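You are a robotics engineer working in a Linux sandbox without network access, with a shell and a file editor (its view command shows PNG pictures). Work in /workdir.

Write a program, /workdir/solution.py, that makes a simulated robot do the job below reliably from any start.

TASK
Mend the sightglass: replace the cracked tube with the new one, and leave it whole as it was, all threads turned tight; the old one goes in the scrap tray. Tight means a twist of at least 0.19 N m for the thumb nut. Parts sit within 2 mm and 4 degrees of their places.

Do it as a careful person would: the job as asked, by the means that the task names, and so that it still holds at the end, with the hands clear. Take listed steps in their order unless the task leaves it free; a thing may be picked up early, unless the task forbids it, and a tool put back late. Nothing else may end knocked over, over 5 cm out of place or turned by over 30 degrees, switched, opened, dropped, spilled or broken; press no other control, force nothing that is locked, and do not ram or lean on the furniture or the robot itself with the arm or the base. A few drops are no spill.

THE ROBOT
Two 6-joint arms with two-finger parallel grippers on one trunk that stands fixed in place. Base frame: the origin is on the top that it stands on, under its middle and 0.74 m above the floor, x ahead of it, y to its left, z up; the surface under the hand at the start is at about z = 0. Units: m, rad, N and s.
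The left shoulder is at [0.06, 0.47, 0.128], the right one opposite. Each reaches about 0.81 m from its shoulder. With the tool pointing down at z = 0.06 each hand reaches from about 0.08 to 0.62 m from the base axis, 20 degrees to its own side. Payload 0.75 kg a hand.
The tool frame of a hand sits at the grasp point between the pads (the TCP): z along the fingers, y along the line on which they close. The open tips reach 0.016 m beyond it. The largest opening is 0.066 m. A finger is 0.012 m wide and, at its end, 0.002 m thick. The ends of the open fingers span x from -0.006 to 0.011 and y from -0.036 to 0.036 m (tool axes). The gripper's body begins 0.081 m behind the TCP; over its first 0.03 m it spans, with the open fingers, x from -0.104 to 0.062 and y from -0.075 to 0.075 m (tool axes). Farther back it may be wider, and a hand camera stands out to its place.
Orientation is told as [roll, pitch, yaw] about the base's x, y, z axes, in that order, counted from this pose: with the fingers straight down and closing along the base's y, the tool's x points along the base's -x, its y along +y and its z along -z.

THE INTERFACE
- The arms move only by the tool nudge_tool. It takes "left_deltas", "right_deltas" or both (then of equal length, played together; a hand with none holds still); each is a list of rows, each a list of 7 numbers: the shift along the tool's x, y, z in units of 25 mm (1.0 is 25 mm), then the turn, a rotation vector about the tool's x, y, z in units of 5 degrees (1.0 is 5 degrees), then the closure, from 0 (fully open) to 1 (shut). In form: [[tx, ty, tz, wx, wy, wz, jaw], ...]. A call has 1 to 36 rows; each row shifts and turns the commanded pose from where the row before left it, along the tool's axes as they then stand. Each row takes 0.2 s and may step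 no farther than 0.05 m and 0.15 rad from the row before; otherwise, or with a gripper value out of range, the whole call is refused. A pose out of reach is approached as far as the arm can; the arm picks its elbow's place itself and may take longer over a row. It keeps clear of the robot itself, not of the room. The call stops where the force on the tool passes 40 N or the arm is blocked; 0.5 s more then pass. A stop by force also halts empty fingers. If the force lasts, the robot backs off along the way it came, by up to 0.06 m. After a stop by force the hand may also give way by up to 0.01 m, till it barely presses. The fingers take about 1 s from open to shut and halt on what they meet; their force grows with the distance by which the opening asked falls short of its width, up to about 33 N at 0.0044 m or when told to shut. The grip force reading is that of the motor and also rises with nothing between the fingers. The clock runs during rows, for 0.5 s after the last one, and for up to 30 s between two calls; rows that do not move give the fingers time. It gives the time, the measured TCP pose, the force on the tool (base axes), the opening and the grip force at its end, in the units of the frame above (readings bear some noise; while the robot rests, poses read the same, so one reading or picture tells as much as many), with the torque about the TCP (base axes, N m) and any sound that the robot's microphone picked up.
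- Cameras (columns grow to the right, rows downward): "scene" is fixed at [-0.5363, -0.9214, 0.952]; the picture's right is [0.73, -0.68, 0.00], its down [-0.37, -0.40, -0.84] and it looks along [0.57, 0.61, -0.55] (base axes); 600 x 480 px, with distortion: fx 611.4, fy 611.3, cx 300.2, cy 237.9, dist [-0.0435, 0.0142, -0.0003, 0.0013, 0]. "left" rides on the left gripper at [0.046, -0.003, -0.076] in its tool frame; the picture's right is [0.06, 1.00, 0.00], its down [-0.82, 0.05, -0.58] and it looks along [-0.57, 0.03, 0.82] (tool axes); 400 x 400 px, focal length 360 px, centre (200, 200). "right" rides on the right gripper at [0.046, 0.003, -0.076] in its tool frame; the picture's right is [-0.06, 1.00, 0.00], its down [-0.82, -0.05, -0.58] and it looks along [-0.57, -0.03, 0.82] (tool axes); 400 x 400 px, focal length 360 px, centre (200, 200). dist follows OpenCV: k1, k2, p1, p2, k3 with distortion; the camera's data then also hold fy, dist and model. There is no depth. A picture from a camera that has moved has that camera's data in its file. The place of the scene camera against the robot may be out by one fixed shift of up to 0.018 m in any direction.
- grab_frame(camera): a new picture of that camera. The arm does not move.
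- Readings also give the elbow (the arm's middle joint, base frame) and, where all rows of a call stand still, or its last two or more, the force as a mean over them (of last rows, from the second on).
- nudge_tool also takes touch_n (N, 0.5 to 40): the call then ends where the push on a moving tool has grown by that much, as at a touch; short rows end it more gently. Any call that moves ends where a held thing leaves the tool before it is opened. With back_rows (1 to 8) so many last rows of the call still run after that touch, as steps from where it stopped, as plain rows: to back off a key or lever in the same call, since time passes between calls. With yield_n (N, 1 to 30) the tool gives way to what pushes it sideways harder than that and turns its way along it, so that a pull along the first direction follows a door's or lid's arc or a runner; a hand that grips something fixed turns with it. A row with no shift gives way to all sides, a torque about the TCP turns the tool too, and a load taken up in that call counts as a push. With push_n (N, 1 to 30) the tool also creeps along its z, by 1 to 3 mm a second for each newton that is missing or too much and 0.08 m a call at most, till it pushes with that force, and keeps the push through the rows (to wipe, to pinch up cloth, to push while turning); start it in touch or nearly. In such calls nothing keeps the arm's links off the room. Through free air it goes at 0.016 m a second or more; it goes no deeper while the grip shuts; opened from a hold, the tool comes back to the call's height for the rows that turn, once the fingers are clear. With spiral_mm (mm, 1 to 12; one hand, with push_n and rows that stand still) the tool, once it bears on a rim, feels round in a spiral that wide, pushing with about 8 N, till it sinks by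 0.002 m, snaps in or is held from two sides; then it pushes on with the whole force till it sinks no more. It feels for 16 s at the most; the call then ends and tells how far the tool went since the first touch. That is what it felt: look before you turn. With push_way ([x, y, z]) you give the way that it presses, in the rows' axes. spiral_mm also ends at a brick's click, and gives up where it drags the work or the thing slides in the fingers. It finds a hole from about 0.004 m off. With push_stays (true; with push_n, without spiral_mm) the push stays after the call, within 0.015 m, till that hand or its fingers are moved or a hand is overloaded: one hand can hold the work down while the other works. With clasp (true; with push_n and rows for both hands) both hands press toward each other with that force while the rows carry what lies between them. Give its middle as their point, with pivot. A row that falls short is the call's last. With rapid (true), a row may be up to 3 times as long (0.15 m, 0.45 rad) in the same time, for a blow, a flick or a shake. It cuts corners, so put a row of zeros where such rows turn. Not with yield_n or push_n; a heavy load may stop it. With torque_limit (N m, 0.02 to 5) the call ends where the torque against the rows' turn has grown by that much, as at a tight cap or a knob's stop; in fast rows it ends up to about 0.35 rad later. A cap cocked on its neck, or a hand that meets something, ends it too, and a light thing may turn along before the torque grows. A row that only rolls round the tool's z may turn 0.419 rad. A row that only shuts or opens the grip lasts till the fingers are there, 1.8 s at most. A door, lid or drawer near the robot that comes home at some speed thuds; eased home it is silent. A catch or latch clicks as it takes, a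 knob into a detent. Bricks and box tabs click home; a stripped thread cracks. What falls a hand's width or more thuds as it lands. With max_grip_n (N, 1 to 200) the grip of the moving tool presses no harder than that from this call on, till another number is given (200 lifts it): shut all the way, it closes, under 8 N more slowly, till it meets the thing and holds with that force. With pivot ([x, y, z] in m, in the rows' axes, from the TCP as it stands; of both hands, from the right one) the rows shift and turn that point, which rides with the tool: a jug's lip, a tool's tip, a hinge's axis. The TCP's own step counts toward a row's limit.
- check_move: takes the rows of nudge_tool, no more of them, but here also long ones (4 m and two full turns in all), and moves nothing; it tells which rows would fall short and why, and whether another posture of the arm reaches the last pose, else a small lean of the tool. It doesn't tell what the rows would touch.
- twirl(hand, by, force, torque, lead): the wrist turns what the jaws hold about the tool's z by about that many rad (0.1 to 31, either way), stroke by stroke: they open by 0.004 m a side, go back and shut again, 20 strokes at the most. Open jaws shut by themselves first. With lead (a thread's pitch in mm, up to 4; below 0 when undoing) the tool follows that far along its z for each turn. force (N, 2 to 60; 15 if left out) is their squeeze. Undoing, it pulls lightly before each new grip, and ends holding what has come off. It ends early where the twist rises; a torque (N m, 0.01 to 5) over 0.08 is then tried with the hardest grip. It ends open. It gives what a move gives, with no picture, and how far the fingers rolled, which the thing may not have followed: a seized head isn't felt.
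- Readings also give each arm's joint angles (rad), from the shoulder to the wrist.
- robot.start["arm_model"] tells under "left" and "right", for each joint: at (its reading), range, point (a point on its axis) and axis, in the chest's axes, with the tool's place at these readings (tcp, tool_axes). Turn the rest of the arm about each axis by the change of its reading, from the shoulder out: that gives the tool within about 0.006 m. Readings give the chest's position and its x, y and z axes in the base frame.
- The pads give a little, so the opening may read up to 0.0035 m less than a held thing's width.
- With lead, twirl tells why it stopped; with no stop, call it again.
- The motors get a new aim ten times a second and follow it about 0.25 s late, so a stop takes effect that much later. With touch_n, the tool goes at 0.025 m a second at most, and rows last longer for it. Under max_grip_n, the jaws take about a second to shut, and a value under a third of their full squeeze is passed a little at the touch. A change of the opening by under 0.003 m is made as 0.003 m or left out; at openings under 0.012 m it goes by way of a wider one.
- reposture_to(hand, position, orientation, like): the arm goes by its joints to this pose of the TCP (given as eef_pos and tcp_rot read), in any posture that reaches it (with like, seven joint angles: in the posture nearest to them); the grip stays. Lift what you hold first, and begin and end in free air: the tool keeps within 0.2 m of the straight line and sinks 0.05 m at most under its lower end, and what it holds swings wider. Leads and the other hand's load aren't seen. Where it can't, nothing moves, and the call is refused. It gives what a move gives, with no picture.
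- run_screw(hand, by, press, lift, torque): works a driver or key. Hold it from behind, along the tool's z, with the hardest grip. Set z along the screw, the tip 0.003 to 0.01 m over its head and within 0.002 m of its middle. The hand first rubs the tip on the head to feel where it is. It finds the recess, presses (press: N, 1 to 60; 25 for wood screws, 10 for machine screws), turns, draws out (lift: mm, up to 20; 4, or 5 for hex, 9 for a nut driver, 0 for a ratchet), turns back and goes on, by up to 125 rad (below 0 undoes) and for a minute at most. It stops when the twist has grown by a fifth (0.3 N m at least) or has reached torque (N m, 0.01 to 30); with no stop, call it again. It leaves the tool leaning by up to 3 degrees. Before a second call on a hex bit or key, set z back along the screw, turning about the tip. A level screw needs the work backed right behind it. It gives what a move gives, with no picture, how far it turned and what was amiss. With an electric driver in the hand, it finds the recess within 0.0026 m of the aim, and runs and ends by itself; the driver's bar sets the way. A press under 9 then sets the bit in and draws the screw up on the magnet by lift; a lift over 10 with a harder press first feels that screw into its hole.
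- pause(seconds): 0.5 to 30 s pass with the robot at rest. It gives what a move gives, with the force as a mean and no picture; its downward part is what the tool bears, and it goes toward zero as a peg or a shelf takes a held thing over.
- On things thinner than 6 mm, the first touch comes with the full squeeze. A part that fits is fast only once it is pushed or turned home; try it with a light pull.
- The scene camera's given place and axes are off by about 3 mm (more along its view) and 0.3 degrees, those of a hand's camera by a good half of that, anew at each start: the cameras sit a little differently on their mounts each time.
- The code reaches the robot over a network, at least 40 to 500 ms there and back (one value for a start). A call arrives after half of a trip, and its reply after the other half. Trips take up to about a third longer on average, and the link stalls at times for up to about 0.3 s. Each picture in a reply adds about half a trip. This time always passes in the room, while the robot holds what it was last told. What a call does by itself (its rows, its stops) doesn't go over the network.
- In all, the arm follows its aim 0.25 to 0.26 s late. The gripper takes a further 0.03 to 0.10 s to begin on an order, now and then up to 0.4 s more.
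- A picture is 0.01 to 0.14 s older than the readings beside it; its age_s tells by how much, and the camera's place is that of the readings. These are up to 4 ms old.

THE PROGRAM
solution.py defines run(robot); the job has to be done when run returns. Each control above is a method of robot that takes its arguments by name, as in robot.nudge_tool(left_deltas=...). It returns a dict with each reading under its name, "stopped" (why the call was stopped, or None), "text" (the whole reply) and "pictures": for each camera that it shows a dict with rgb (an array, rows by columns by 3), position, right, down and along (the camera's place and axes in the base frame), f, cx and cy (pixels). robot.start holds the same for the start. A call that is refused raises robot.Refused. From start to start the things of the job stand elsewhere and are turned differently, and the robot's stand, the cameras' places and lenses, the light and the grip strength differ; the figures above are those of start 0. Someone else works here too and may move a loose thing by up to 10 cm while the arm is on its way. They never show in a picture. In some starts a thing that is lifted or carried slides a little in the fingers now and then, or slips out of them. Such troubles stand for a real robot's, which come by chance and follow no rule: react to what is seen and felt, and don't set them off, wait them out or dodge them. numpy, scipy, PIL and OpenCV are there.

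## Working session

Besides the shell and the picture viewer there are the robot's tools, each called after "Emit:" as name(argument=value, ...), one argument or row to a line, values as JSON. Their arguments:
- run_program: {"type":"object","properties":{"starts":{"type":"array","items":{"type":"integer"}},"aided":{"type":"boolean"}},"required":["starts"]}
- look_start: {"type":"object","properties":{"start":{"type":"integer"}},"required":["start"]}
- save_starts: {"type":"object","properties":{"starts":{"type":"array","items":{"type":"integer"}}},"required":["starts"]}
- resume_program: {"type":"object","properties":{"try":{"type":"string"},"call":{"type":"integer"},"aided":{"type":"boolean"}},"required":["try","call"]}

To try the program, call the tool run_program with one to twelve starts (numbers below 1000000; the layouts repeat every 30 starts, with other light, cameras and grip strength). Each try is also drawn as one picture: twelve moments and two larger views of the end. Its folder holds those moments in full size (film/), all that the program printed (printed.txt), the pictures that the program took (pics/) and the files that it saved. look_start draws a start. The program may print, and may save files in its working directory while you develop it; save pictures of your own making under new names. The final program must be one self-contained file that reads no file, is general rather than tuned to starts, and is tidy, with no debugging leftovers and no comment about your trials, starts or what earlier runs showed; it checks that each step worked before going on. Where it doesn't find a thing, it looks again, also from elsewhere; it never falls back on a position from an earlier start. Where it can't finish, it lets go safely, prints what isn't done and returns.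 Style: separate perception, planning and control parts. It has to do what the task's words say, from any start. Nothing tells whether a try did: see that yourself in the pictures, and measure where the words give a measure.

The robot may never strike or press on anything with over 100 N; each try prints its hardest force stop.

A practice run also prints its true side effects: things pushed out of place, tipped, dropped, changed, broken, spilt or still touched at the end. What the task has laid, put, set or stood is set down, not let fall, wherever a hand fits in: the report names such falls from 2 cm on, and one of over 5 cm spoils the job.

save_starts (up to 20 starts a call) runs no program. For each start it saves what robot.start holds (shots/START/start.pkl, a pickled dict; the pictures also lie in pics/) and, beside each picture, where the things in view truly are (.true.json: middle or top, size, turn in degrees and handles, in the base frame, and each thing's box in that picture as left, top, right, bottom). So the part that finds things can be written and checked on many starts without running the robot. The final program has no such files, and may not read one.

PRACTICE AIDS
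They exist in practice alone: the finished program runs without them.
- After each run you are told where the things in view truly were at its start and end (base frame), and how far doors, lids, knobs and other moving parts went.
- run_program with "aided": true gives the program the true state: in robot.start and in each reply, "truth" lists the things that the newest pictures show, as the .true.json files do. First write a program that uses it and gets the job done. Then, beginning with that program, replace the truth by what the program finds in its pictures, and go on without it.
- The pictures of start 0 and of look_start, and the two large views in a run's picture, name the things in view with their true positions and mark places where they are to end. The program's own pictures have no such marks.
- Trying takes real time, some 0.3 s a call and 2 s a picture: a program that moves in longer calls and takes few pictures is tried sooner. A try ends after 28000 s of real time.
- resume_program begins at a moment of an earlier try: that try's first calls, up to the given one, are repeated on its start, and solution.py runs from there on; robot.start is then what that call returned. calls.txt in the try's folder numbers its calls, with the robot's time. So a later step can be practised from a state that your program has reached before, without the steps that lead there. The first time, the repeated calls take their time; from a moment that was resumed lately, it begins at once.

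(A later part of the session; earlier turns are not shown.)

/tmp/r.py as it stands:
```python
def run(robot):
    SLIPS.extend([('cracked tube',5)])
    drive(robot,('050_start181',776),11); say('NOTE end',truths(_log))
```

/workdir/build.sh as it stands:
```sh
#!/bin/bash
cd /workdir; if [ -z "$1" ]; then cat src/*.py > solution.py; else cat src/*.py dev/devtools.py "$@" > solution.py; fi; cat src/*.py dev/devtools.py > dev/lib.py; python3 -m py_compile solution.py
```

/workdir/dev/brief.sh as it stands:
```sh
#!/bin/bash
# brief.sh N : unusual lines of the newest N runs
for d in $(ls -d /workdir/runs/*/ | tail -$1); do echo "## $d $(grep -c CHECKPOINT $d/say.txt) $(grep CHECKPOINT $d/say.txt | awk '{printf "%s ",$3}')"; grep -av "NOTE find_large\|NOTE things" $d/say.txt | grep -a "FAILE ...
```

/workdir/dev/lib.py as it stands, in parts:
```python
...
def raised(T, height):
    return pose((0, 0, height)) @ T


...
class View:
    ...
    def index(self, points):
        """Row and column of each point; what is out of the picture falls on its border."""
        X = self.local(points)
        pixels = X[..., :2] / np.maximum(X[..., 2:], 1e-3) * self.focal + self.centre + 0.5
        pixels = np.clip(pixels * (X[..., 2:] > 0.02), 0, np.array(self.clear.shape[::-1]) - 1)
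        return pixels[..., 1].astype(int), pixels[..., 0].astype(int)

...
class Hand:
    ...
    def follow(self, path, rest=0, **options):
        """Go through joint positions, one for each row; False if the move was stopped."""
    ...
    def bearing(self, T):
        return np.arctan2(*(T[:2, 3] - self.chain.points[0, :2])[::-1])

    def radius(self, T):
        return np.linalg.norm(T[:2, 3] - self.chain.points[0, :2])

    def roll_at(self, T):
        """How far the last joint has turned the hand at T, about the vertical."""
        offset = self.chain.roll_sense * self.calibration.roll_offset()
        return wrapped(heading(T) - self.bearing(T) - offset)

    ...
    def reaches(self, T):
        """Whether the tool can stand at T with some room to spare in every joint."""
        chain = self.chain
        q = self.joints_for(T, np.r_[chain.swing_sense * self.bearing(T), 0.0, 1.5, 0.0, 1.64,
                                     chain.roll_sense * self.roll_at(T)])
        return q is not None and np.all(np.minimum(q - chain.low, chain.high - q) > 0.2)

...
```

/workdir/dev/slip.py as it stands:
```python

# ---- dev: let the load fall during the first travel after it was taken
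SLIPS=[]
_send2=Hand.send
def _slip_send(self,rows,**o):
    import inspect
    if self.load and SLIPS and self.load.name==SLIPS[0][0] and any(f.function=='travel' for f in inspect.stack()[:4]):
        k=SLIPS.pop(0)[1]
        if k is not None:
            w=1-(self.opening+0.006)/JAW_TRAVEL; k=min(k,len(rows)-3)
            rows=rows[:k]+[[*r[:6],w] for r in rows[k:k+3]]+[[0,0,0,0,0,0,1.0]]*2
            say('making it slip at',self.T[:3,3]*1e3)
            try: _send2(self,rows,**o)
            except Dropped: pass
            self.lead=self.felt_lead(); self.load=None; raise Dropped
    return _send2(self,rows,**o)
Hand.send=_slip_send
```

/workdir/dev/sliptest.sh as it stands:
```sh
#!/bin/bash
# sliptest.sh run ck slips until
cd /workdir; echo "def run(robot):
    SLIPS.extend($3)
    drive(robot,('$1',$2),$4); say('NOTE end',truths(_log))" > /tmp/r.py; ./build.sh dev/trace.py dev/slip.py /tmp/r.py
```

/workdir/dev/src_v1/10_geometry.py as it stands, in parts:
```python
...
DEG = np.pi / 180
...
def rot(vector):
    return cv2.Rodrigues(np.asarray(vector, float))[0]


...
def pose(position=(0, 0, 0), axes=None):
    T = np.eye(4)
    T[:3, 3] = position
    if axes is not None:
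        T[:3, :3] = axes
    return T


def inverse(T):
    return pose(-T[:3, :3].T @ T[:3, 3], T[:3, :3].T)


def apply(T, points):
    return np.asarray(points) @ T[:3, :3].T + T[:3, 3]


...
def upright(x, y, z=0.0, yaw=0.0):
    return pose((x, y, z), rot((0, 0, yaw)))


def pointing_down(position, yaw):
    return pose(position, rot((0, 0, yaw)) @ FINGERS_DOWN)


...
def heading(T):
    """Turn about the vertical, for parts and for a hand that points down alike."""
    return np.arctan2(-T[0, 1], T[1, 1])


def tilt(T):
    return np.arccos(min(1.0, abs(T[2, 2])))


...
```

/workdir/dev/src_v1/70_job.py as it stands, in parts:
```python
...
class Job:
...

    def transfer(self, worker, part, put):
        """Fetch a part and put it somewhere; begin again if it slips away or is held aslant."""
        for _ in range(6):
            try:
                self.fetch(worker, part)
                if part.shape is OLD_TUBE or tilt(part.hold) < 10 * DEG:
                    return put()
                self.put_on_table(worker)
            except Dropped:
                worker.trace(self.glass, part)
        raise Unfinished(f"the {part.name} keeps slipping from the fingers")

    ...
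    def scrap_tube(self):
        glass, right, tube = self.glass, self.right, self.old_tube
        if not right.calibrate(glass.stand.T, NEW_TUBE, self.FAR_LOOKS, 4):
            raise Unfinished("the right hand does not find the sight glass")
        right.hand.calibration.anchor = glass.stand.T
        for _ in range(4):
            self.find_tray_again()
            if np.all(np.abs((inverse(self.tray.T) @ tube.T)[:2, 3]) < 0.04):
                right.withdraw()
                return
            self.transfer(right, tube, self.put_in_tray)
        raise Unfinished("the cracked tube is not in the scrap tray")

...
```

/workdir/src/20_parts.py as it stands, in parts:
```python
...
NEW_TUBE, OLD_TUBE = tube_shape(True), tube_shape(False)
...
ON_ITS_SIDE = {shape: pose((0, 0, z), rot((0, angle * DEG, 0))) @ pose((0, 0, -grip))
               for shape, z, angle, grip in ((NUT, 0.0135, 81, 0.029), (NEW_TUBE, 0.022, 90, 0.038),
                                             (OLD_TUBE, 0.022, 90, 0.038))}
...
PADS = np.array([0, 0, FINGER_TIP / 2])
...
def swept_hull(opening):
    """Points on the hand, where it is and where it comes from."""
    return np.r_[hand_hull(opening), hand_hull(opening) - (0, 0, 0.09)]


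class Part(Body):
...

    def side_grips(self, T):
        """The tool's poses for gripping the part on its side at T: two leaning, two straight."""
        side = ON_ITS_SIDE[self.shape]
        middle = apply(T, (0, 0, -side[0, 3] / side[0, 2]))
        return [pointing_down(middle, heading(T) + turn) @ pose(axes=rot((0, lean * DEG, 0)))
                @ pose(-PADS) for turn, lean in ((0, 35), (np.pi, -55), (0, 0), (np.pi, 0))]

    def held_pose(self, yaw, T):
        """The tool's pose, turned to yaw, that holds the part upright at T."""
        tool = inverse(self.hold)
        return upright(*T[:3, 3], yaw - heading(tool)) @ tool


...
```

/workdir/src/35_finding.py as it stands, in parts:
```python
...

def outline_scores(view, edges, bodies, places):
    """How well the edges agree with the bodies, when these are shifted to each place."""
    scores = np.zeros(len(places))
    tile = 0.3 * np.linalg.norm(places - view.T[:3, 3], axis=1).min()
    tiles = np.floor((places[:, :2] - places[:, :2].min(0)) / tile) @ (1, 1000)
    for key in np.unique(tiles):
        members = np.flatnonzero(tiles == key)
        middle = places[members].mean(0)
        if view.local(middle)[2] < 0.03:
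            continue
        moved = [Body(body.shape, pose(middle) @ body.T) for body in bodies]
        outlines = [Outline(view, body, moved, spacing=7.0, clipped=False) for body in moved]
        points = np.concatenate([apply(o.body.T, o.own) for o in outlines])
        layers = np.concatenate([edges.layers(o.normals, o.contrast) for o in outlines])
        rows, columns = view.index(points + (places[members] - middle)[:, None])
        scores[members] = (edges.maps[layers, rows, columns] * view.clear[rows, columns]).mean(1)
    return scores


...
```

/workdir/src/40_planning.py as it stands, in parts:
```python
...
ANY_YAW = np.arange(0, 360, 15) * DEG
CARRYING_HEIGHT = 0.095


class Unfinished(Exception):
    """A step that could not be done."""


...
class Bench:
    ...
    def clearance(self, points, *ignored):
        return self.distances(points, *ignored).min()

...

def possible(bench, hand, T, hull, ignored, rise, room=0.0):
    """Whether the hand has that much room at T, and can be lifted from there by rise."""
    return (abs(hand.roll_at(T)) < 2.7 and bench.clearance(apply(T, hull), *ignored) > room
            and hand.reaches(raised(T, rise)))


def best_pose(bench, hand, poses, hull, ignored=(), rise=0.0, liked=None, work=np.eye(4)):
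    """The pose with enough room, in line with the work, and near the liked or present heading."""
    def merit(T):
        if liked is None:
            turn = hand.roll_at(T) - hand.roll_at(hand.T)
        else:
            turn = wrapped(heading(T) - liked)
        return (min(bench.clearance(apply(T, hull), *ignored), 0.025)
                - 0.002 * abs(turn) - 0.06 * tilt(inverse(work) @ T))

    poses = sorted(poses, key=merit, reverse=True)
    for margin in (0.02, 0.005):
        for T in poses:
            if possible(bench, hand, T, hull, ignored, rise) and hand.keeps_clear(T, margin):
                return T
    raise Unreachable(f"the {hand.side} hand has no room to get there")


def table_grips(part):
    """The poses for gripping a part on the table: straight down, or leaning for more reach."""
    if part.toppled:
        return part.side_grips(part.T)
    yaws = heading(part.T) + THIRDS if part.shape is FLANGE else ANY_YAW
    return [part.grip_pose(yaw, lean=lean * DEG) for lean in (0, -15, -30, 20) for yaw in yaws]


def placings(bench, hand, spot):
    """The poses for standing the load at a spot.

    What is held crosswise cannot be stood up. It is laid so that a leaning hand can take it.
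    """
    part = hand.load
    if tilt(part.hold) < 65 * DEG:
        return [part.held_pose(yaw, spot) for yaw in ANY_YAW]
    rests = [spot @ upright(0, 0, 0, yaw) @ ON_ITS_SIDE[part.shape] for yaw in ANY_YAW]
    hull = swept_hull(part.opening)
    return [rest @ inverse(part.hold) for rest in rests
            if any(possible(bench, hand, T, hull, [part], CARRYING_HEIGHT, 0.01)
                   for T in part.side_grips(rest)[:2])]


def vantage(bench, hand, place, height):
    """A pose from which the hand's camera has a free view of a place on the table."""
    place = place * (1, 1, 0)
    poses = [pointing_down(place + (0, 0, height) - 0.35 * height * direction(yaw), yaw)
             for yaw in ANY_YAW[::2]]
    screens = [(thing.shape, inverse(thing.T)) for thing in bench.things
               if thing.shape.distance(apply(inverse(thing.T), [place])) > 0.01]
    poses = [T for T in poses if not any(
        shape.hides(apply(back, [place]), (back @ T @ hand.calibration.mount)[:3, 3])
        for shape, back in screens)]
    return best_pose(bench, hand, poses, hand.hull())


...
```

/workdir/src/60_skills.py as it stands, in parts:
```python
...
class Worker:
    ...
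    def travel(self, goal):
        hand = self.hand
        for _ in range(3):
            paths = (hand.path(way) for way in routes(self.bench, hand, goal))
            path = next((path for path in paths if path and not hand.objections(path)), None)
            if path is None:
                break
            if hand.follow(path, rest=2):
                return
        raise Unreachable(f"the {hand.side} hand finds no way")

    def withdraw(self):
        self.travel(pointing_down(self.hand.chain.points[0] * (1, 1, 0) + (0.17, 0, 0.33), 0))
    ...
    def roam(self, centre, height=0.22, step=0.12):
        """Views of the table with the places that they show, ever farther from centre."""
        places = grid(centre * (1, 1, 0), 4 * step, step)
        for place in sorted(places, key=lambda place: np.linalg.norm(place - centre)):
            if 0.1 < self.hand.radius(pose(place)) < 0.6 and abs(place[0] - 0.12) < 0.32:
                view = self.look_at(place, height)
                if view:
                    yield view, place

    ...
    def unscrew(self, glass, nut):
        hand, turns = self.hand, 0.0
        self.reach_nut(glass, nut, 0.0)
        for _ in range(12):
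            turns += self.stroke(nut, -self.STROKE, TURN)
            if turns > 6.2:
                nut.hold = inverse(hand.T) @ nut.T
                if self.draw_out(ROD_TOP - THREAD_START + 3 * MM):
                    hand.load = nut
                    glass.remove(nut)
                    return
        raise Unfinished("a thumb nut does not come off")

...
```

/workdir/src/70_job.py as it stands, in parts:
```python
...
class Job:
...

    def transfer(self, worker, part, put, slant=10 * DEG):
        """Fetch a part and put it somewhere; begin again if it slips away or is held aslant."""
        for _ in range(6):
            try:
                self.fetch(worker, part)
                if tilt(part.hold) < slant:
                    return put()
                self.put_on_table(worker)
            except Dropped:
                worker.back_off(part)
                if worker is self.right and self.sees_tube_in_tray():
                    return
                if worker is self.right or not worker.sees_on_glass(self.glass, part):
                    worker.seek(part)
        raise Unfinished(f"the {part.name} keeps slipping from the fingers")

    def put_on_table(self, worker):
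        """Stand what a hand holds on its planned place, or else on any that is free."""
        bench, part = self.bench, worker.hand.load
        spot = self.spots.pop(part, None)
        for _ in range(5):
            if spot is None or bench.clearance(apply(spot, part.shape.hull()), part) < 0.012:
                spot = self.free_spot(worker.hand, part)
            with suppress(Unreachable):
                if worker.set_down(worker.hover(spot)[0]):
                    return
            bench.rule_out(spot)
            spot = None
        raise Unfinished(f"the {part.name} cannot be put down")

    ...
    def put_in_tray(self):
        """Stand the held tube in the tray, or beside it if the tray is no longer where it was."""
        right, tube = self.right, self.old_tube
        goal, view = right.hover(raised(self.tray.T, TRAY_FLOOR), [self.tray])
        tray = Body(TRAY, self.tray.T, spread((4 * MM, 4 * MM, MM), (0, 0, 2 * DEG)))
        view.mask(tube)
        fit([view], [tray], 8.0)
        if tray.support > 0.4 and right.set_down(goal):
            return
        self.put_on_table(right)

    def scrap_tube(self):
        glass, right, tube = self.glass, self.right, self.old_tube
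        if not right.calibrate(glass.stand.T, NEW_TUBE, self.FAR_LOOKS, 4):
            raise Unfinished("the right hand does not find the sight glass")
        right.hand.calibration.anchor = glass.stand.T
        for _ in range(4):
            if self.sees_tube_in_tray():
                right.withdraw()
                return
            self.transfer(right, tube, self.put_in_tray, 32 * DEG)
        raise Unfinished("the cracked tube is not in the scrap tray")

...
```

```bash
cd /workdir && dev/brief.sh 4 260 14; for d in $(ls -d runs/*/ | tail -4); do grep "making it slip\|find_on_glass\|amber" ${d}say.txt | cut -c1-120; done
```

```text
## /workdir/runs/065_start181/ 0 
[226] NOTE dropped top flange [131.09 163.9  181.28] [([0.108, 0.116, 0.026], 152)]
[234] NOTE on glass False [131.09 163.9    0.  ] tilt 0.0
[238] NOTE seek top flange [131.09 163.9    0.  ] [107.53 113.77   0.43]
[242] locate ['top flange'] False t427 p [107.45 115.81 109.94] yaw-156  w65.9 Fz-2 Tz0.03 TRUE [0.108, 0.116] foot -0.017 tilt 152
[246] locate ['top flange'] False t430 p [172.97 152.56 214.67] yaw-150  w65.9 Fz-4 Tz-0.01 TRUE [0.108, 0.116] foot -0.017 tilt 152
[250] locate ['top flange'] False t434 p [175.4  269.39 220.89] yaw-150  w65.9 Fz3 Tz0.03 TRUE [0.108, 0.116] foot -0.017 tilt 152
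[254] locate ['top flange'] False t440 p [187.09  -5.07 220.24] yaw-180  w65.9 Fz-2 Tz-0.03 TRUE [0.108, 0.116] foot -0.017 tilt 152
[258] locate ['top flange'] False t444 p [ 54.7   73.64 216.15] yaw150  w65.9 Fz5 Tz-0.03 TRUE [0.108, 0.116] foot -0.017 tilt 152
[262] locate ['top flange'] False t449 p [303.93 114.2  218.01] yaw180  w65.9 Fz-6 Tz0.02 TRUE [0.108, 0.116] foot -0.017 tilt 152
[266] locate ['top flange'] False t453 p [296.57  33.18 220.26] yaw-150  w65.9 Fz-4 Tz-0.03 TRUE [0.108, 0.116] foot -0.017 tilt 152
[270] locate ['top flange'] False t459 p [ 65.77 231.24 219.98] yaw180  w65.9 Fz4 Tz0.05 TRUE [0.108, 0.116] foot -0.017 tilt 152
[274] locate ['top flange'] False t464 p [263.13 300.27 217.27] yaw-120  w65.9 Fz-4 Tz-0.02 TRUE [0.108, 0.116] foot -0.017 tilt 152
[278] locate ['top flange'] False t472 p [107.7  -48.16 220.13] yaw-90  w65.9 Fz-9 Tz0.01 TRUE [0.108, 0.116] foot -0.017 tilt 152
[282] locate ['top flange'] False t480 p [-131.2   193.83  219.03] yaw-90  w65.9 Fz-6 Tz0.04 TRUE [0.108, 0.116] foot -0.017 tilt 152
## /workdir/runs/066_start181/ 0 
[256] NOTE dropped upper seal [261.07 169.6  173.44] [([0.22, 0.11, 0.064], 0), ([0.364, 0.243, 0.006], 0)]
[264] NOTE on glass False [261.07 169.6    0.  ] tilt 0.0
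[268] locate ['upper seal'] False t457 p [194.85 206.87 222.21] yaw-30  w65.5 Fz4 Tz0.02 TRUE [0.22, 0.11] foot 0.058 tilt 0
[272] locate ['upper seal'] False t461 p [194.77  89.55 221.93] yaw-30  w65.5 Fz-3 Tz-0.01 TRUE [0.22, 0.11] foot 0.058 tilt 0
[276] locate ['upper seal'] False t464 p [ 75.1  206.46 220.69] yaw-30  w65.5 Fz4 Tz-0.02 TRUE [0.22, 0.11] foot 0.058 tilt 0
[280] NOTE seek upper seal [261.07 169.6    0.  ] [361.28 241.05  -0.51]
[293] grasp ['upper seal'] False t488 p [342.1  245.82  71.25] yaw90  w22.3 Fz-7 Tz-0.02 TRUE [0.366, 0.242] foot 0.0 tilt 0
[306] grasp ['upper seal'] False t505 p [343.97 245.72  71.43] yaw90  w22.3 Fz-6 Tz-0.01 TRUE [0.368, 0.241] foot 0.0 tilt 0
[323] grasp ['upper seal'] False t527 p [346.1  243.32  69.33] yaw90  w21.6 Fz-6 Tz-0.01 TRUE [0.37, 0.239] foot 0.0 tilt 0
[336] grasp ['upper seal'] False t544 p [350.6  238.67  70.84] yaw90  w21.6 Fz-6 Tz-0.02 TRUE [0.375, 0.235] foot 0.0 tilt 0
[353] grasp ['upper seal'] False t566 p [353.4  236.68  71.61] yaw90  w22.1 Fz-7 Tz0.01 TRUE [0.377, 0.233] foot 0.0 tilt 0
[366] grasp ['upper seal'] False t583 p [354.76 236.07  71.59] yaw90  w22.3 Fz-7 Tz0.00 TRUE [0.379, 0.231] foot 0.0 tilt 0
[378] grasp ['upper seal'] False t598 p [356.04 233.03  70.09] yaw90  w22.3 Fz-6 Tz0.01 TRUE [0.38, 0.229] foot 0.0 tilt 0
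[393] grasp ['upper seal'] False t618 p [359.43 233.6   70.8 ] yaw90  w22.3 Fz-6 Tz0.02 TRUE [0.383, 0.23] foot 0.0 tilt 0
## /workdir/runs/067_start181/ 0 
[310] NOTE dropped cracked tube [182.23 -17.4  150.98] [([0.276, 0.314, 0.038], 0), ([0.198, 0.013, 0.038], 0)]
[318] NOTE on glass False [182.23 -17.4    0.  ] tilt 0.0
[322] NOTE seek cracked tube [182.23 -17.4    0.  ] [196.35  13.62   0.29]
[341] NOTE dropped cracked tube [174.71  12.81 101.98] [([0.276, 0.314, 0.038], 0), ([0.158, -0.048, 0.022], 90)]
[349] NOTE on glass False [174.71  12.81   0.  ] tilt 0.0
[353] NOTE seek cracked tube [174.71  12.81   0.  ] [140.94 -81.9   22.  ]
[365] FAILED Unfinished('the cracked tube cannot be put down') put_on_table:1982 < transfer:1961 < park:1986 < take_tube_out:2020 < drive:2227
[365] NOTE end rubber seal [0.219, 0.111, 0.063] y-91.0 t0; new tube [0.276, 0.314, 0.038] y-121.0 t0; rubber seal [0.279, 0.419, 0.006] y-31.0 t180; top flange [0.061, 0.249, 0.017] y-105.0 t0; thumb nut [0.18, 0.27, 0.018] y-52.0 t0; thumb nut [-0.048, 0.209
## /workdir/runs/068_start181/ 0 
[809] NOTE dropped cracked tube [241.88 -70.71  96.04] [([0.22, 0.109, 0.099], 0), ([0.129, -0.065, 0.022], 90)]
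[819] locate ['cracked tube'] False t1278 p [ 174.96 -110.2   224.28] yaw30  w65.9 Fz5 Tz-0.05 TRUE [0.129, -0.065] foot -0.005 tilt 90
[823] locate ['cracked tube'] False t1282 p [ 174.29 -228.03  223.42] yaw30  w65.9 Fz3 Tz-0.03 TRUE [0.129, -0.065] foot -0.005 tilt 90
[827] NOTE seek cracked tube [241.88 -70.71   0.  ] [ 88.91 -63.26  21.3 ]
[870] locate ['cracked tube'] False t1350 p [ 178.65 -200.44   78.15] yaw105  w65.5 Fz3 Tz0.11 TRUE [0.162, -0.13] foot -0.006 tilt 90
[878] locate ['cracked tube'] False t1362 p [ 178.56 -201.26   74.95] yaw104  w65.5 Fz4 Tz0.18 TRUE [0.162, -0.13] foot -0.006 tilt 90
[886] locate ['cracked tube'] False t1374 p [ 178.88 -201.39   76.13] yaw104  w65.5 Fz5 Tz0.23 TRUE [0.162, -0.13] foot -0.006 tilt 90
[894] FAILED Unreachable('the right hand has no room to get there') best_pose:974 < best_of:1452 < take_from_table:1594 < fetch:1944 < transfer:1958 < scrap_tube:2076 < drive:2227
[894] NOTE end rubber seal [0.22, 0.109, 0.063] y-91.0 t0; new tube [0.22, 0.109, 0.099] y-151.0 t0; rubber seal [0.22, 0.109, 0.134] y-122.0 t180; top flange [0.22, 0.11, 0.152] y-90.0 t0; thumb nut [0.264, 0.11, 0.164] y-108.0 t0; thumb nut [0.198, 0.148, 0.
[225] making it slip at [219.1  110.89 192.35]
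[234]   fit find_on_glass b:0.22/583 body[ 0.58  1.6  -1.87  9.69  7.26 -3.78]
[234]   fit find_on_glass b:0.26/592 body[-1.19 -0.74  3.7  -1.16  4.31  0.49]
[234]   fit find_on_glass b:0.27/565 body[ 1.62  1.25  3.38  3.42 -4.33  3.61]
[255] making it slip at [233.2  128.67 161.47]
[264]   fit find_on_glass b:0.39/181 body[ 2.77  1.36 -7.26 17.64 14.37 -0.  ]
[264]   fit find_on_glass b:0.29/254 body[ 0.89 -0.16 -1.45 12.24 13.39 -0.  ]
[264]   fit find_on_glass b:0.24/251 body[-0.98 -0.78  2.    4.17  7.46 -0.01]
[309] making it slip at [219.84 111.66 182.68]
[318]   fit find_on_glass b:0.36/156 body[-0.4   1.37  0.26  0.65 -0.31 -0.  ]
[318]   fit find_on_glass b:0.31/160 body[-4.2   2.44 -0.18 -0.39 -3.64 -0.  ]
[318]   fit find_on_glass b:0.44/172 body[ 1.02 -1.18  1.02 -3.15 -1.46  0.  ]
[349]   fit find_on_glass b:0.28/154 body[ 1.66 -0.04 -1.29  0.75  0.3   0.  ]
[349]   fit find_on_glass b:0.46/167 body[ 1.81 -3.03 -0.62 -0.12 -6.68 -0.01]
[349]   fit find_on_glass b:0.25/164 body[ 0.56  1.58 -1.41  6.02  3.18 -0.  ]
[793] amber False [array([ 71.28, 108.08])]
[808] making it slip at [160.39 -61.55  86.13]
[815] amber False []
```

```bash
cd /workdir && grep -v "  fit " runs/065_start181/say.txt | tail -32 | cut -c1-190; echo; grep -v "  fit " runs/067_start181/say.txt | tail -24 | cut -c1-190
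```

```text
[242] locate ['top flange'] False t427 p [107.45 115.81 109.94] yaw-156  w65.9 Fz-2 Tz0.03 TRUE [0.108, 0.116] foot -0.017 tilt 152
[246] locate ['top flange'] False t430 p [172.97 152.56 214.67] yaw-150  w65.9 Fz-4 Tz-0.01 TRUE [0.108, 0.116] foot -0.017 tilt 152
[250] locate ['top flange'] False t434 p [175.4  269.39 220.89] yaw-150  w65.9 Fz3 Tz0.03 TRUE [0.108, 0.116] foot -0.017 tilt 152
[254] locate ['top flange'] False t440 p [187.09  -5.07 220.24] yaw-180  w65.9 Fz-2 Tz-0.03 TRUE [0.108, 0.116] foot -0.017 tilt 152
[258] locate ['top flange'] False t444 p [ 54.7   73.64 216.15] yaw150  w65.9 Fz5 Tz-0.03 TRUE [0.108, 0.116] foot -0.017 tilt 152
[262] locate ['top flange'] False t449 p [303.93 114.2  218.01] yaw180  w65.9 Fz-6 Tz0.02 TRUE [0.108, 0.116] foot -0.017 tilt 152
[266] locate ['top flange'] False t453 p [296.57  33.18 220.26] yaw-150  w65.9 Fz-4 Tz-0.03 TRUE [0.108, 0.116] foot -0.017 tilt 152
[270] locate ['top flange'] False t459 p [ 65.77 231.24 219.98] yaw180  w65.9 Fz4 Tz0.05 TRUE [0.108, 0.116] foot -0.017 tilt 152
[274] locate ['top flange'] False t464 p [263.13 300.27 217.27] yaw-120  w65.9 Fz-4 Tz-0.02 TRUE [0.108, 0.116] foot -0.017 tilt 152
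[278] locate ['top flange'] False t472 p [107.7  -48.16 220.13] yaw-90  w65.9 Fz-9 Tz0.01 TRUE [0.108, 0.116] foot -0.017 tilt 152
[282] locate ['top flange'] False t480 p [-131.2   193.83  219.03] yaw-90  w65.9 Fz-6 Tz0.04 TRUE [0.108, 0.116] foot -0.017 tilt 152
[286] locate ['top flange'] False t487 p [278.93 154.66 220.32] yaw-30  w65.9 Fz-5 Tz-0.03 TRUE [0.108, 0.116] foot -0.017 tilt 152
[290] locate ['top flange'] False t494 p [ 40.37 391.57 220.08] yaw-30  w65.9 Fz2 Tz-0.02 TRUE [0.108, 0.116] foot -0.017 tilt 152
[294] locate ['top flange'] False t502 p [269.89  -4.79 218.01] yaw-0  w65.9 Fz-9 Tz0.00 TRUE [0.108, 0.116] foot -0.017 tilt 152
[298] locate ['top flange'] False t510 p [-131.63  311.26  218.62] yaw-89  w65.9 Fz4 Tz0.02 TRUE [0.108, 0.116] foot -0.017 tilt 152
[302] locate ['top flange'] False t518 p [268.08 231.95 214.03] yaw-1  w65.9 Fz-2 Tz0.00 TRUE [0.108, 0.116] foot -0.017 tilt 152
[306] locate ['top flange'] False t526 p [ -9.41 430.47 216.74] yaw-90  w65.9 Fz-2 Tz0.01 TRUE [0.108, 0.116] foot -0.017 tilt 152
[310] locate ['top flange'] False t532 p [147.62 355.18 217.86] yaw-0  w65.9 Fz-3 Tz0.00 TRUE [0.108, 0.116] foot -0.017 tilt 152
[314] locate ['top flange'] False t538 p [-91.73 419.62 216.79] yaw-120  w65.9 Fz-4 Tz0.06 TRUE [0.108, 0.116] foot -0.017 tilt 152
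[318] locate ['top flange'] False t546 p [268.18 354.03 216.72] yaw-0  w65.9 Fz-5 Tz-0.03 TRUE [0.108, 0.116] foot -0.017 tilt 152
[322] locate ['top flange'] False t551 p [150.92 473.88 221.17] yaw-0  w65.9 Fz4 Tz0.02 TRUE [0.108, 0.116] foot -0.017 tilt 152
[326] locate ['top flange'] False t560 p [-64.43 434.77 219.67] yaw150  w65.9 Fz-3 Tz0.00 TRUE [0.108, 0.116] foot -0.017 tilt 152
[330] locate ['top flange'] False t568 p [278.87 510.55 216.89] yaw-30  w65.9 Fz-5 Tz0.02 TRUE [0.108, 0.116] foot -0.017 tilt 152
[334] locate ['top flange'] False t575 p [ 40.84 555.76 221.17] yaw30  w65.9 Fz1 Tz-0.01 TRUE [0.108, 0.116] foot -0.017 tilt 152
[338] locate ['top flange'] False t578 p [-49.51 525.35 218.51] yaw60  w65.9 Fz-4 Tz-0.02 TRUE [0.108, 0.116] foot -0.017 tilt 152
[342] locate ['top flange'] False t584 p [158.67 630.79 218.73] yaw-30  w65.9 Fz-6 Tz0.06 TRUE [0.108, 0.116] foot -0.017 tilt 152
[346] locate ['top flange'] False t592 p [-196.29  557.32  217.21] yaw30  w65.9 Fz-2 Tz0.03 TRUE [0.108, 0.116] foot -0.017 tilt 152
[349]   !! stopped in row 18 (left hand): the force on the tool passed its limit at 40 N (the readings are from after the stop); the commanded pose is now the measured one []
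[351]   !! stopped in row 4 (left hand): the force on the tool passed its limit at 40 N (the readings are from after the stop); the commanded pose is now the measured one []
[353]   !! stopped in row 4 (left hand): the force on the tool passed its limit at 40 N (the readings are from after the stop); the commanded pose is now the measured one []
[353] FAILED Unfinished('the top flange is not to be found') seek:1551 < _seek:2261 < take_from_table:1599 < fetch:1944 < transfer:1958 < park:1986 < take_flange_off:2014 < drive:2227
[353] NOTE end rubber seal [0.142, 0.091, 0.047] y55.0 t149; new tube [0.276, 0.314, 0.038] y-121.0 t0; top flange [0.108, 0.116, 0.026] y179.0 t152; thumb nut [0.18, 0.27, 0.018] y-52.0 t0;

[305] draw_out  True t511 p [229.84 110.44 152.55] yaw-0  w42.8 Fz-5 Tz0.05 TRUE [0.225, 0.109] foot 0.076 tilt 9
[307]   hold cracked tube [0.05 0.11 0.56 0.09 0.37 0.  ] 
[309] making it slip at [219.84 111.66 182.68]
[310] NOTE dropped cracked tube [182.23 -17.4  150.98] [([0.276, 0.314, 0.038], 0), ([0.198, 0.013, 0.038], 0)]
[318] NOTE on glass False [182.23 -17.4    0.  ] tilt 0.0
[322] locate ['cracked tube'] True t532 p [116.37  24.88 225.04] yaw-30  w65.7 Fz-6 Tz0.01 TRUE [0.198, 0.013] foot 0.0 tilt 0
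[322] NOTE seek cracked tube [182.23 -17.4    0.  ] [196.35  13.62   0.29]
[326] locate ['cracked tube'] True t536 p [195.38  11.59 149.13] yaw-30  w65.7 Fz4 Tz-0.03 TRUE [0.198, 0.013] foot 0.0 tilt 0
[336] descend  True t552 p [198.16  14.09  75.89] yaw-30 miss [ 2.09 -0.11  0.4  -0.08 -0.14 -0.42] w55.2 Fz5 Tz-0.96 
[337] grasp ['cracked tube'] True t553 p [199.74  16.89  74.81] yaw-30  w42.6 Fz8 Tz-0.81 TRUE [0.2, 0.017] foot 0.0 tilt 0
[341] NOTE dropped cracked tube [174.71  12.81 101.98] [([0.276, 0.314, 0.038], 0), ([0.158, -0.048, 0.022], 90)]
[349] NOTE on glass False [174.71  12.81   0.  ] tilt 0.0
[353] locate ['cracked tube'] True t570 p [108.51  54.99 226.33] yaw-30  w65.9 Fz-7 Tz0.00 TRUE [0.158, -0.048] foot -0.003 tilt 90
[353] NOTE seek cracked tube [174.71  12.81   0.  ] [140.94 -81.9   22.  ]
[357] locate ['cracked tube'] True t576 p [155.24 -46.19 115.74] yaw-114  w65.9 Fz-3 Tz0.05 TRUE [0.158, -0.048] foot -0.003 tilt 90
[363] descend  True t588 p [156.84 -47.31  29.05] yaw-114 miss [ 0.3  -0.44 -0.74 -0.35  0.01  0.01] w56.1 Fz1 Tz0.04 
[364] grasp ['cracked tube'] True t590 p [156.74 -47.31  28.95] yaw-114  w41.8 Fz4 Tz-0.03 TRUE [0.159, -0.048] foot -0.004 tilt 90
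[365]   ruled out [ 0.13 -0.06]
[365]   ruled out [ 0.15 -0.03]
[365]   ruled out [ 0.11 -0.03]
[365]   ruled out [ 0.09 -0.06]
[365]   ruled out [0.13 0.  ]
[365] FAILED Unfinished('the cracked tube cannot be put down') put_on_table:1982 < transfer:1961 < park:1986 < take_tube_out:2020 < drive:2227
[365] NOTE end rubber seal [0.219, 0.111, 0.063] y-91.0 t0; new tube [0.276, 0.314, 0.038] y-121.0 t0; rubber seal [0.279, 0.419, 0.006] y-31.0 t180; top flange [0.061, 0.249, 0.017] y-105.0
```

View /workdir/runs/065_start181/film.png

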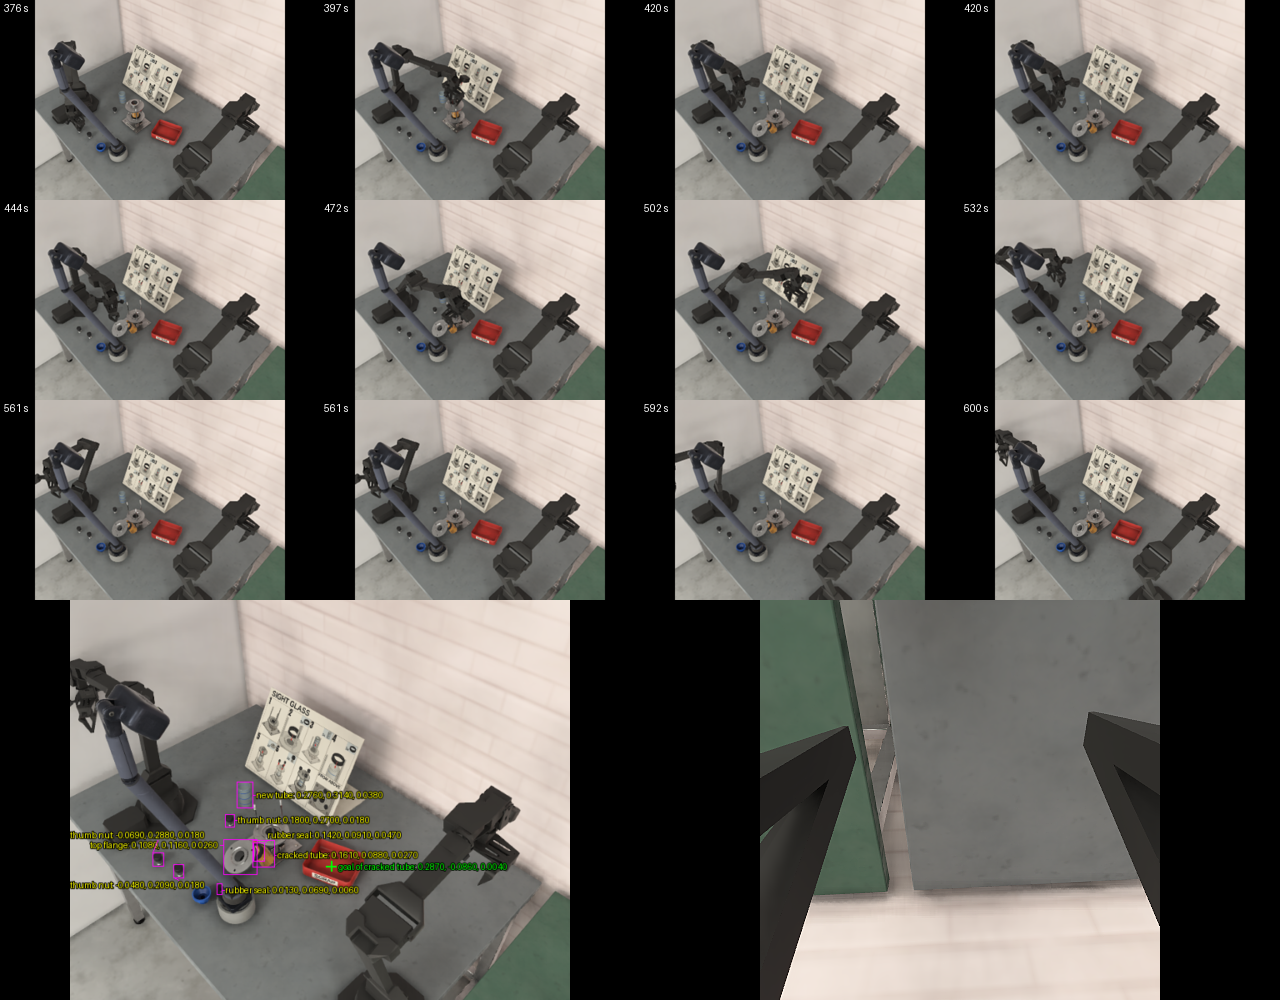

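```bash
cd /workdir && grep -v "  fit " runs/068_start181/say.txt | tail -34 | cut -c1-175
```

```text
[793]   large True (np.float64(0.72), array([ 0.28, -0.08]), 110) 
[793] amber False [array([ 71.28, 108.08])]
[797] locate ['cracked tube'] True t1252 p [159.85 -64.5  144.12] yaw-0  w65.9 Fz-4 Tz0.04 TRUE [0.162, -0.062] foot 0.0 tilt 0
[804] descend  True t1263 p [161.38 -60.35  74.87] yaw-0 miss [ 0.45 -0.04  0.4   0.06  0.01 -0.11] w56.1 Fz-2 Tz0.01 
[805] grasp ['cracked tube'] True t1265 p [160.89 -60.25  74.77] yaw-0  w41.6 Fz0 Tz-0.01 TRUE [0.162, -0.061] foot 0.0 tilt 0
[808] making it slip at [160.39 -61.55  86.13]
[809] NOTE dropped cracked tube [241.88 -70.71  96.04] [([0.22, 0.109, 0.099], 0), ([0.129, -0.065, 0.022], 90)]
[815]   large True (np.float64(0.67), array([ 0.28, -0.08]), 110) 
[815] amber False []
[819] locate ['cracked tube'] False t1278 p [ 174.96 -110.2   224.28] yaw30  w65.9 Fz5 Tz-0.05 TRUE [0.129, -0.065] foot -0.005 tilt 90
[823] locate ['cracked tube'] False t1282 p [ 174.29 -228.03  223.42] yaw30  w65.9 Fz3 Tz-0.03 TRUE [0.129, -0.065] foot -0.005 tilt 90
[827] locate ['cracked tube'] True t1287 p [  84.27 -139.69  223.71] yaw60  w65.9 Fz-2 Tz0.01 TRUE [0.129, -0.065] foot -0.005 tilt 90
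[827] NOTE seek cracked tube [241.88 -70.71   0.  ] [ 88.91 -63.26  21.3 ]
[831] locate ['cracked tube'] True t1292 p [124.11 -64.76 116.36] yaw2  w65.9 Fz-0 Tz-0.02 TRUE [0.129, -0.065] foot -0.005 tilt 90
[841] descend  True t1310 p [128.49 -62.44  27.24] yaw2 miss [ 0.49  0.77 -1.14 -0.09  0.15 -0.04] w56.1 Fz2 Tz0.01 
[842] grasp ['cracked tube'] True t1311 p [128.59 -60.45  26.89] yaw1  w41.6 Fz3 Tz0.01 TRUE [0.129, -0.062] foot -0.006 tilt 90
[847]   hold cracked tube [-0.   -0.18 -0.15 -0.04 -0.28  0.  ] 
[852] descend  True t1325 p [ 159.47 -132.     59.3 ] yaw-75 miss [-0.94 -1.4  -1.06 -0.32  0.47  0.34] w41.6 Fz-4 Tz0.02 TRUE [0.161, -0.132] foot 0.027 tilt 90
[858] descend  True t1333 p [ 160.26 -131.52   32.2 ] yaw-75 miss [-0.14 -0.92 -1.16 -0.3  -0.08  0.01] w41.6 Fz-1 Tz-0.06 TRUE [0.162, -0.131] foot 0.0 tilt 90
[863] press  True t1339 p [ 160.75 -129.61   26.84] yaw-75 miss [ 0.35  0.98 10.48  0.34 -0.07  0.01] w41.6 Fz9 Tz-0.02 TRUE [0.162, -0.129] foot -0.006 tilt 90
[866] release   t1343 p [ 160.07 -130.38   61.26] yaw-75  w55.4 Fz-6 Tz-0.04 
[866] set_down  True t1343 p [ 160.07 -130.38   61.26] yaw-75  w55.4 Fz-6 Tz-0.04 
[870] locate ['cracked tube'] False t1350 p [ 178.65 -200.44   78.15] yaw105  w65.5 Fz3 Tz0.11 TRUE [0.162, -0.13] foot -0.006 tilt 90
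[874] locate ['cracked tube'] True t1356 p [ 191.1  -161.61  220.12] yaw120  w65.5 Fz-5 Tz-0.04 TRUE [0.162, -0.13] foot -0.006 tilt 90
[874]  seek cracked tube [150.69 -92.35  22.  ] [151.71 -91.34  21.23]
[878] locate ['cracked tube'] False t1362 p [ 178.56 -201.26   74.95] yaw104  w65.5 Fz4 Tz0.18 TRUE [0.162, -0.13] foot -0.006 tilt 90
[882] locate ['cracked tube'] True t1368 p [ 190.54 -160.7   217.86] yaw119  w65.5 Fz-5 Tz-0.03 TRUE [0.162, -0.13] foot -0.006 tilt 90
[882]  seek cracked tube [151.71 -91.34  21.23] [151.76 -91.19  21.19]
[886] locate ['cracked tube'] False t1374 p [ 178.88 -201.39   76.13] yaw104  w65.5 Fz5 Tz0.23 TRUE [0.162, -0.13] foot -0.006 tilt 90
[890] locate ['cracked tube'] True t1380 p [ 191.85 -159.85  220.81] yaw120  w65.5 Fz-6 Tz0.00 TRUE [0.162, -0.13] foot -0.006 tilt 90
[890]  seek cracked tube [151.76 -91.19  21.19] [151.1  -91.03  21.06]
[894] locate ['cracked tube'] True t1385 p [ 178.92 -201.25   74.43] yaw104  w65.5 Fz5 Tz0.22 TRUE [0.162, -0.13] foot -0.006 tilt 90
[894] FAILED Unreachable('the right hand has no room to get there') best_pose:974 < best_of:1452 < take_from_table:1594 < fetch:1944 < transfer:1958 < scrap_tube:2076 < drive:
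[894] NOTE end rubber seal [0.22, 0.109, 0.063] y-91.0 t0; new tube [0.22, 0.109, 0.099] y-151.0 t0; rubber seal [0.22, 0.109, 0.134] y-122.0 t180; top flange [0.22, 0.11, 0.1
```

```bash
cd /workdir && python3 - <<'E'
p='src/40_planning.py'; s=open(p).read()
s=s.replace('''    if part.toppled:
        return part.side_grips(part.T)
''','''    if part.toppled:
        return part.side_grips(part.T, False) + part.side_grips(part.T, part.shape is not OLD_TUBE)
''')
old=s[s.index('def placings'):s.index('def vantage')]
new='''def placings(bench, hand, spot):
    """The poses for standing the load at a spot; what is held crosswise is laid there instead.

    Unless it is the cracked tube, it is laid so that a leaning hand can take it and stand it up.
    """
    part = hand.load
    if tilt(part.hold) < 65 * DEG:
        return [part.held_pose(yaw, spot) for yaw in ANY_YAW]
    rests = [spot @ upright(0, 0, 0, yaw) @ ON_ITS_SIDE[part.shape] for yaw in ANY_YAW]
    hull = swept_hull(part.opening)
    return [rest @ inverse(part.hold) for rest in rests if part.shape is OLD_TUBE
            or any(possible(bench, hand, T, hull, [part], CARRYING_HEIGHT, 0.01)
                   for T in part.side_grips(rest, LEANING))]


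'''
s=s.replace(old,new)
s=s.replace('''        return part.side_grips(part.T, False) + part.side_grips(part.T, part.shape is not OLD_TUBE)
''','''        return part.side_grips(part.T, STRAIGHT if part.shape is OLD_TUBE else LEANING + STRAIGHT)
''')
s=s.replace('''CARRYING_HEIGHT = 0.095
''','''CARRYING_HEIGHT = 0.095

# Grips for a part on its side: the hand's turn from the part's heading, and its lean.
STRAIGHT = [(0, 0), (np.pi, 0)]
LEANING = [(0, 35 * DEG), (np.pi, -55 * DEG)]
''')
open(p,'w').write(s)
p='src/20_parts.py'; s=open(p).read()
old=s[s.index('    def side_grips'):s.index('    def held_pose')]
new='''    def side_grips(self, T, grips):
        """The tool's poses for gripping the part on its side at T, for each turn and lean."""
        side = ON_ITS_SIDE[self.shape]
        middle = apply(T, (0, 0, -side[0, 3] / side[0, 2]))
        return [pointing_down(middle, heading(T) + turn) @ pose(axes=rot((0, lean, 0)))
                @ pose(-PADS) for turn, lean in grips]

'''
s=s.replace(old,new); open(p,'w').write(s)
p='src/70_job.py'; s=open(p).read()
s=s.replace('def transfer(self, worker, part, put, slant=10 * DEG):','def transfer(self, worker, part, put):')
s=s.replace('if tilt(part.hold) < slant:','if part is self.old_tube or tilt(part.hold) < 10 * DEG:')
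s=s.replace('self.transfer(right, tube, self.put_in_tray, 32 * DEG)','self.transfer(right, tube, self.put_in_tray)')
s=s.replace('''        for _ in range(5):
            if spot is None or''','''        for _ in range(12):
            if spot is None or''')
s=s.replace('"""Stand the held tube in the tray, or beside it if','"""Put the held tube into the tray, or beside it if')
open(p,'w').write(s)
p='src/60_skills.py'; s=open(p).read()
s=s.replace('''            if hand.follow(path, rest=2):
                return
        raise''','''            if hand.follow(path, rest=2):
                return
            if hand.reply["stopped"]:
                break
        raise''')
s=s.replace('''            if 0.1 < self.hand.radius(pose(place)) < 0.6 and abs(place[0] - 0.12) < 0.32:
''','''            if 0.1 < self.hand.radius(pose(place)) < 0.6 and on_table(place):
''')
open(p,'w').write(s)
p='src/35_finding.py'; s=open(p).read()
s=s.replace('''def outline_scores''','''def on_table(place):
    return -0.15 < place[0] < 0.45 and abs(place[1]) < 0.5


def outline_scores''',1)
open(p,'w').write(s)
E
grep -n "def grid" -A8 src/10_geometry.py; grep -ah "!!" runs/0[45]*/say.txt | cut -c1-130 | sed 's/^\[[0-9]*\]//; s/row [0-9]*//' | sort | uniq -c | sort -rn | head; python3 - <<'E'
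import glob,json
import numpy as np
P={}
for f in glob.glob('/workdir/shots/*/pics/*scene*.true.json')+glob.glob('/workdir/shots/*/*scene*.true.json'):
    d=json.load(open(f)); L=d if isinstance(d,list) else d.get('things',d)
    for t in L:
        if isinstance(t,dict):
            c=t.get('middle') or t.get('centre') or t.get('top')
            if c: P.setdefault(t['name'],[]).append(c[:2])
for k,v in P.items(): v=np.array(v); print(k,len(v),v.min(0),v.max(0))
E
```

```text
97:def grid(centre, reach, step):
98-    """Places on a level square round centre."""
99-    x, y = np.meshgrid(*[np.arange(-r, r + step / 2, step) for r in np.broadcast_to(reach, 2)])
100-    return np.c_[x.ravel(), y.ravel(), 0 * x.ravel()] + centre
101-
102-
103-def spread(shift, turn):
104-    """Six standard deviations of a pose, each given as one number or as three."""
105-    return np.r_[np.broadcast_to(shift, 3), np.broadcast_to(turn, 3)] + 1e-7
    279    !!  ['stops so far: 2, the hardest at 42 N']
      6    !!  ['stops so far: 4, the hardest at 55 N']
      4    !! stopped in  (left hand): the torque grew by the amount asked; the commanded pose is now the measured one ['stops 
      4    !! stopped in  (left hand): the force on the tool passed its limit at 40 N (the readings are from after the stop); th
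      4    !!  ['stops so far: 11, the hardest at 55 N']
      4    !!  ['stops so far: 1']
      3    !! stopped in  (left hand): the force on the tool passed its limit at 42 N (the readings are from after the stop); th
      2    !! stopped in  (left hand): the force on the tool passed its limit at 48 N (the readings are from after the stop); th
      1    !! stopped in  (left hand): the force on the tool passed its limit at 55 N (the readings are from after the stop); th
      1    !! stopped in  (left hand): the force on the tool passed its limit at 47 N (the readings are from after the stop); th
new tube 30 [-0.006  0.037] [0.337 0.479]
top flange 30 [0.12 0.01] [0.22 0.11]
thumb nut 90 [ 0.098 -0.028] [0.264 0.148]
cracked tube 30 [0.12 0.01] [0.22 0.11]
scrap tray 43 [ 0.013 -0.267] [ 0.336 -0.079]
leaflet 30 [0.346 0.177] [0.513 0.432]
rubber seal 10 [0.12 0.11] [0.22 0.11]
```

```bash
cd /workdir && python3 - <<'E'
p='src/40_planning.py'; s=open(p).read()
old=s[s.index('def possible'):s.index('def best_pose')]
new='''def possible(bench, hand, T, hull, ignored, rise, room=0.0):
    """Whether the hand has that much room at T, and can be lifted from there by rise.

    The arms keep off their outer sides, where no camera has looked.
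    """
    outward = hand.bearing(T) * np.sign(hand.chain.points[0, 1])
    return (outward < 45 * DEG and abs(hand.roll_at(T)) < 2.7
            and bench.clearance(apply(T, hull), *ignored) > room and hand.reaches(raised(T, rise)))


'''
s=s.replace(old,new); open(p,'w').write(s)
p='src/35_finding.py'; s=open(p).read()
s=s.replace('''def on_table(place):
    return -0.15 < place[0] < 0.45 and abs(place[1]) < 0.5


''',''); open(p,'w').write(s)
p='src/60_skills.py'; s=open(p).read()
s=s.replace('< 0.6 and on_table(place):','< 0.6 and abs(place[0] - 0.12) < 0.32:'); open(p,'w').write(s)
E
dev/sliptest.sh 050_start181 776 "[('cracked tube',5)]" 11
```

```text
(no output)
```

Emit:
resume_program(
  try="050_start181",
  call=776,
  aided=true,
)

```text
start 181: the program ran to its end; ended at 1346 s after 89 calls; force stops 0; side effects: none; picture: runs/069_start181/film.png
truly, at the start (base frame, m): rubber seal middle [0.22, 0.11, 0.063], turned -90.0 degrees; new tube middle [0.276, 0.314, 0.038], turned -121.0 degrees; top flange middle [0.22, 0.11, 0.152], turned -90.0 degrees; thumb nut middle [0.264, 0.11, 0.164], turned -90.0 degrees; thumb nut middle [0.198, 0.148, 0.164], turned -90.0 degrees; thumb nut middle [0.198, 0.072, 0.164], turned -90.0 degrees; cracked tube middle [0.22, 0.11, 0.099], turned -90.0 degrees; scrap tray top [0.287, -0.086, 0.004], turned -70.0 degrees; leaflet middle [0.488, 0.256, 0.133], turned -89.0 degrees; scrap tray middle [0.287, -0.086, 0.02], turned -70.0 degrees
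truly, at the end (base frame, m): rubber seal middle [0.22, 0.109, 0.063], turned -91.0 degrees; new tube middle [0.22, 0.109, 0.099], turned -151.0 degrees; rubber seal middle [0.22, 0.109, 0.134], turned -122.0 degrees; top flange middle [0.22, 0.11, 0.152], turned -90.0 degrees; thumb nut middle [0.264, 0.11, 0.164], turned -108.0 degrees; thumb nut middle [0.198, 0.148, 0.164], turned -36.0 degrees; thumb nut middle [0.198, 0.072, 0.164], turned -42.0 degrees; cracked tube middle [0.286, -0.082, 0.025], turned -115.0 degrees; scrap tray top [0.287, -0.086, 0.004], turned -70.0 degrees; leaflet middle [0.488, 0.256, 0.133], turned -89.0 degrees
```

```bash
cd /workdir && dev/sliptest.sh 050_start181 276 "[('cracked tube',8)]" 11
```

```text
(no output)
```

Emit:
resume_program(
  try="050_start181",
  call=276,
  aided=true,
)

```text
start 181: the program ran to its end; ended at 925 s after 346 calls; force stops 0; side effects: sg tube old is still touched; picture: runs/070_start181/film.png
truly, at the start (base frame, m): rubber seal middle [0.22, 0.11, 0.063], turned -90.0 degrees; new tube middle [0.276, 0.314, 0.038], turned -121.0 degrees; top flange middle [0.22, 0.11, 0.152], turned -90.0 degrees; thumb nut middle [0.264, 0.11, 0.164], turned -90.0 degrees; thumb nut middle [0.198, 0.148, 0.164], turned -90.0 degrees; thumb nut middle [0.198, 0.072, 0.164], turned -90.0 degrees; cracked tube middle [0.22, 0.11, 0.099], turned -90.0 degrees; scrap tray top [0.287, -0.086, 0.004], turned -70.0 degrees; leaflet middle [0.488, 0.256, 0.133], turned -89.0 degrees; scrap tray middle [0.287, -0.086, 0.02], turned -70.0 degrees
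truly, at the end (base frame, m): rubber seal middle [0.219, 0.109, 0.063], turned -91.0 degrees; new tube middle [0.276, 0.314, 0.038], turned -121.0 degrees; top flange middle [0.061, 0.249, 0.017], turned -105.0 degrees; thumb nut middle [-0.048, 0.209, 0.018], turned -41.0 degrees; thumb nut middle [-0.069, 0.288, 0.018], turned -69.0 degrees; cracked tube middle [0.098, 0.103, 0.106], turned 34.0 degrees; scrap tray top [0.288, -0.087, 0.004], turned -69.0 degrees; can bell middle [-0.05, 0.09, 0.015], turned -77.0 degrees; scrap tray middle [0.288, -0.087, 0.02], turned -69.0 degrees; leaflet middle [0.488, 0.256, 0.133], turned -89.0 degrees
```

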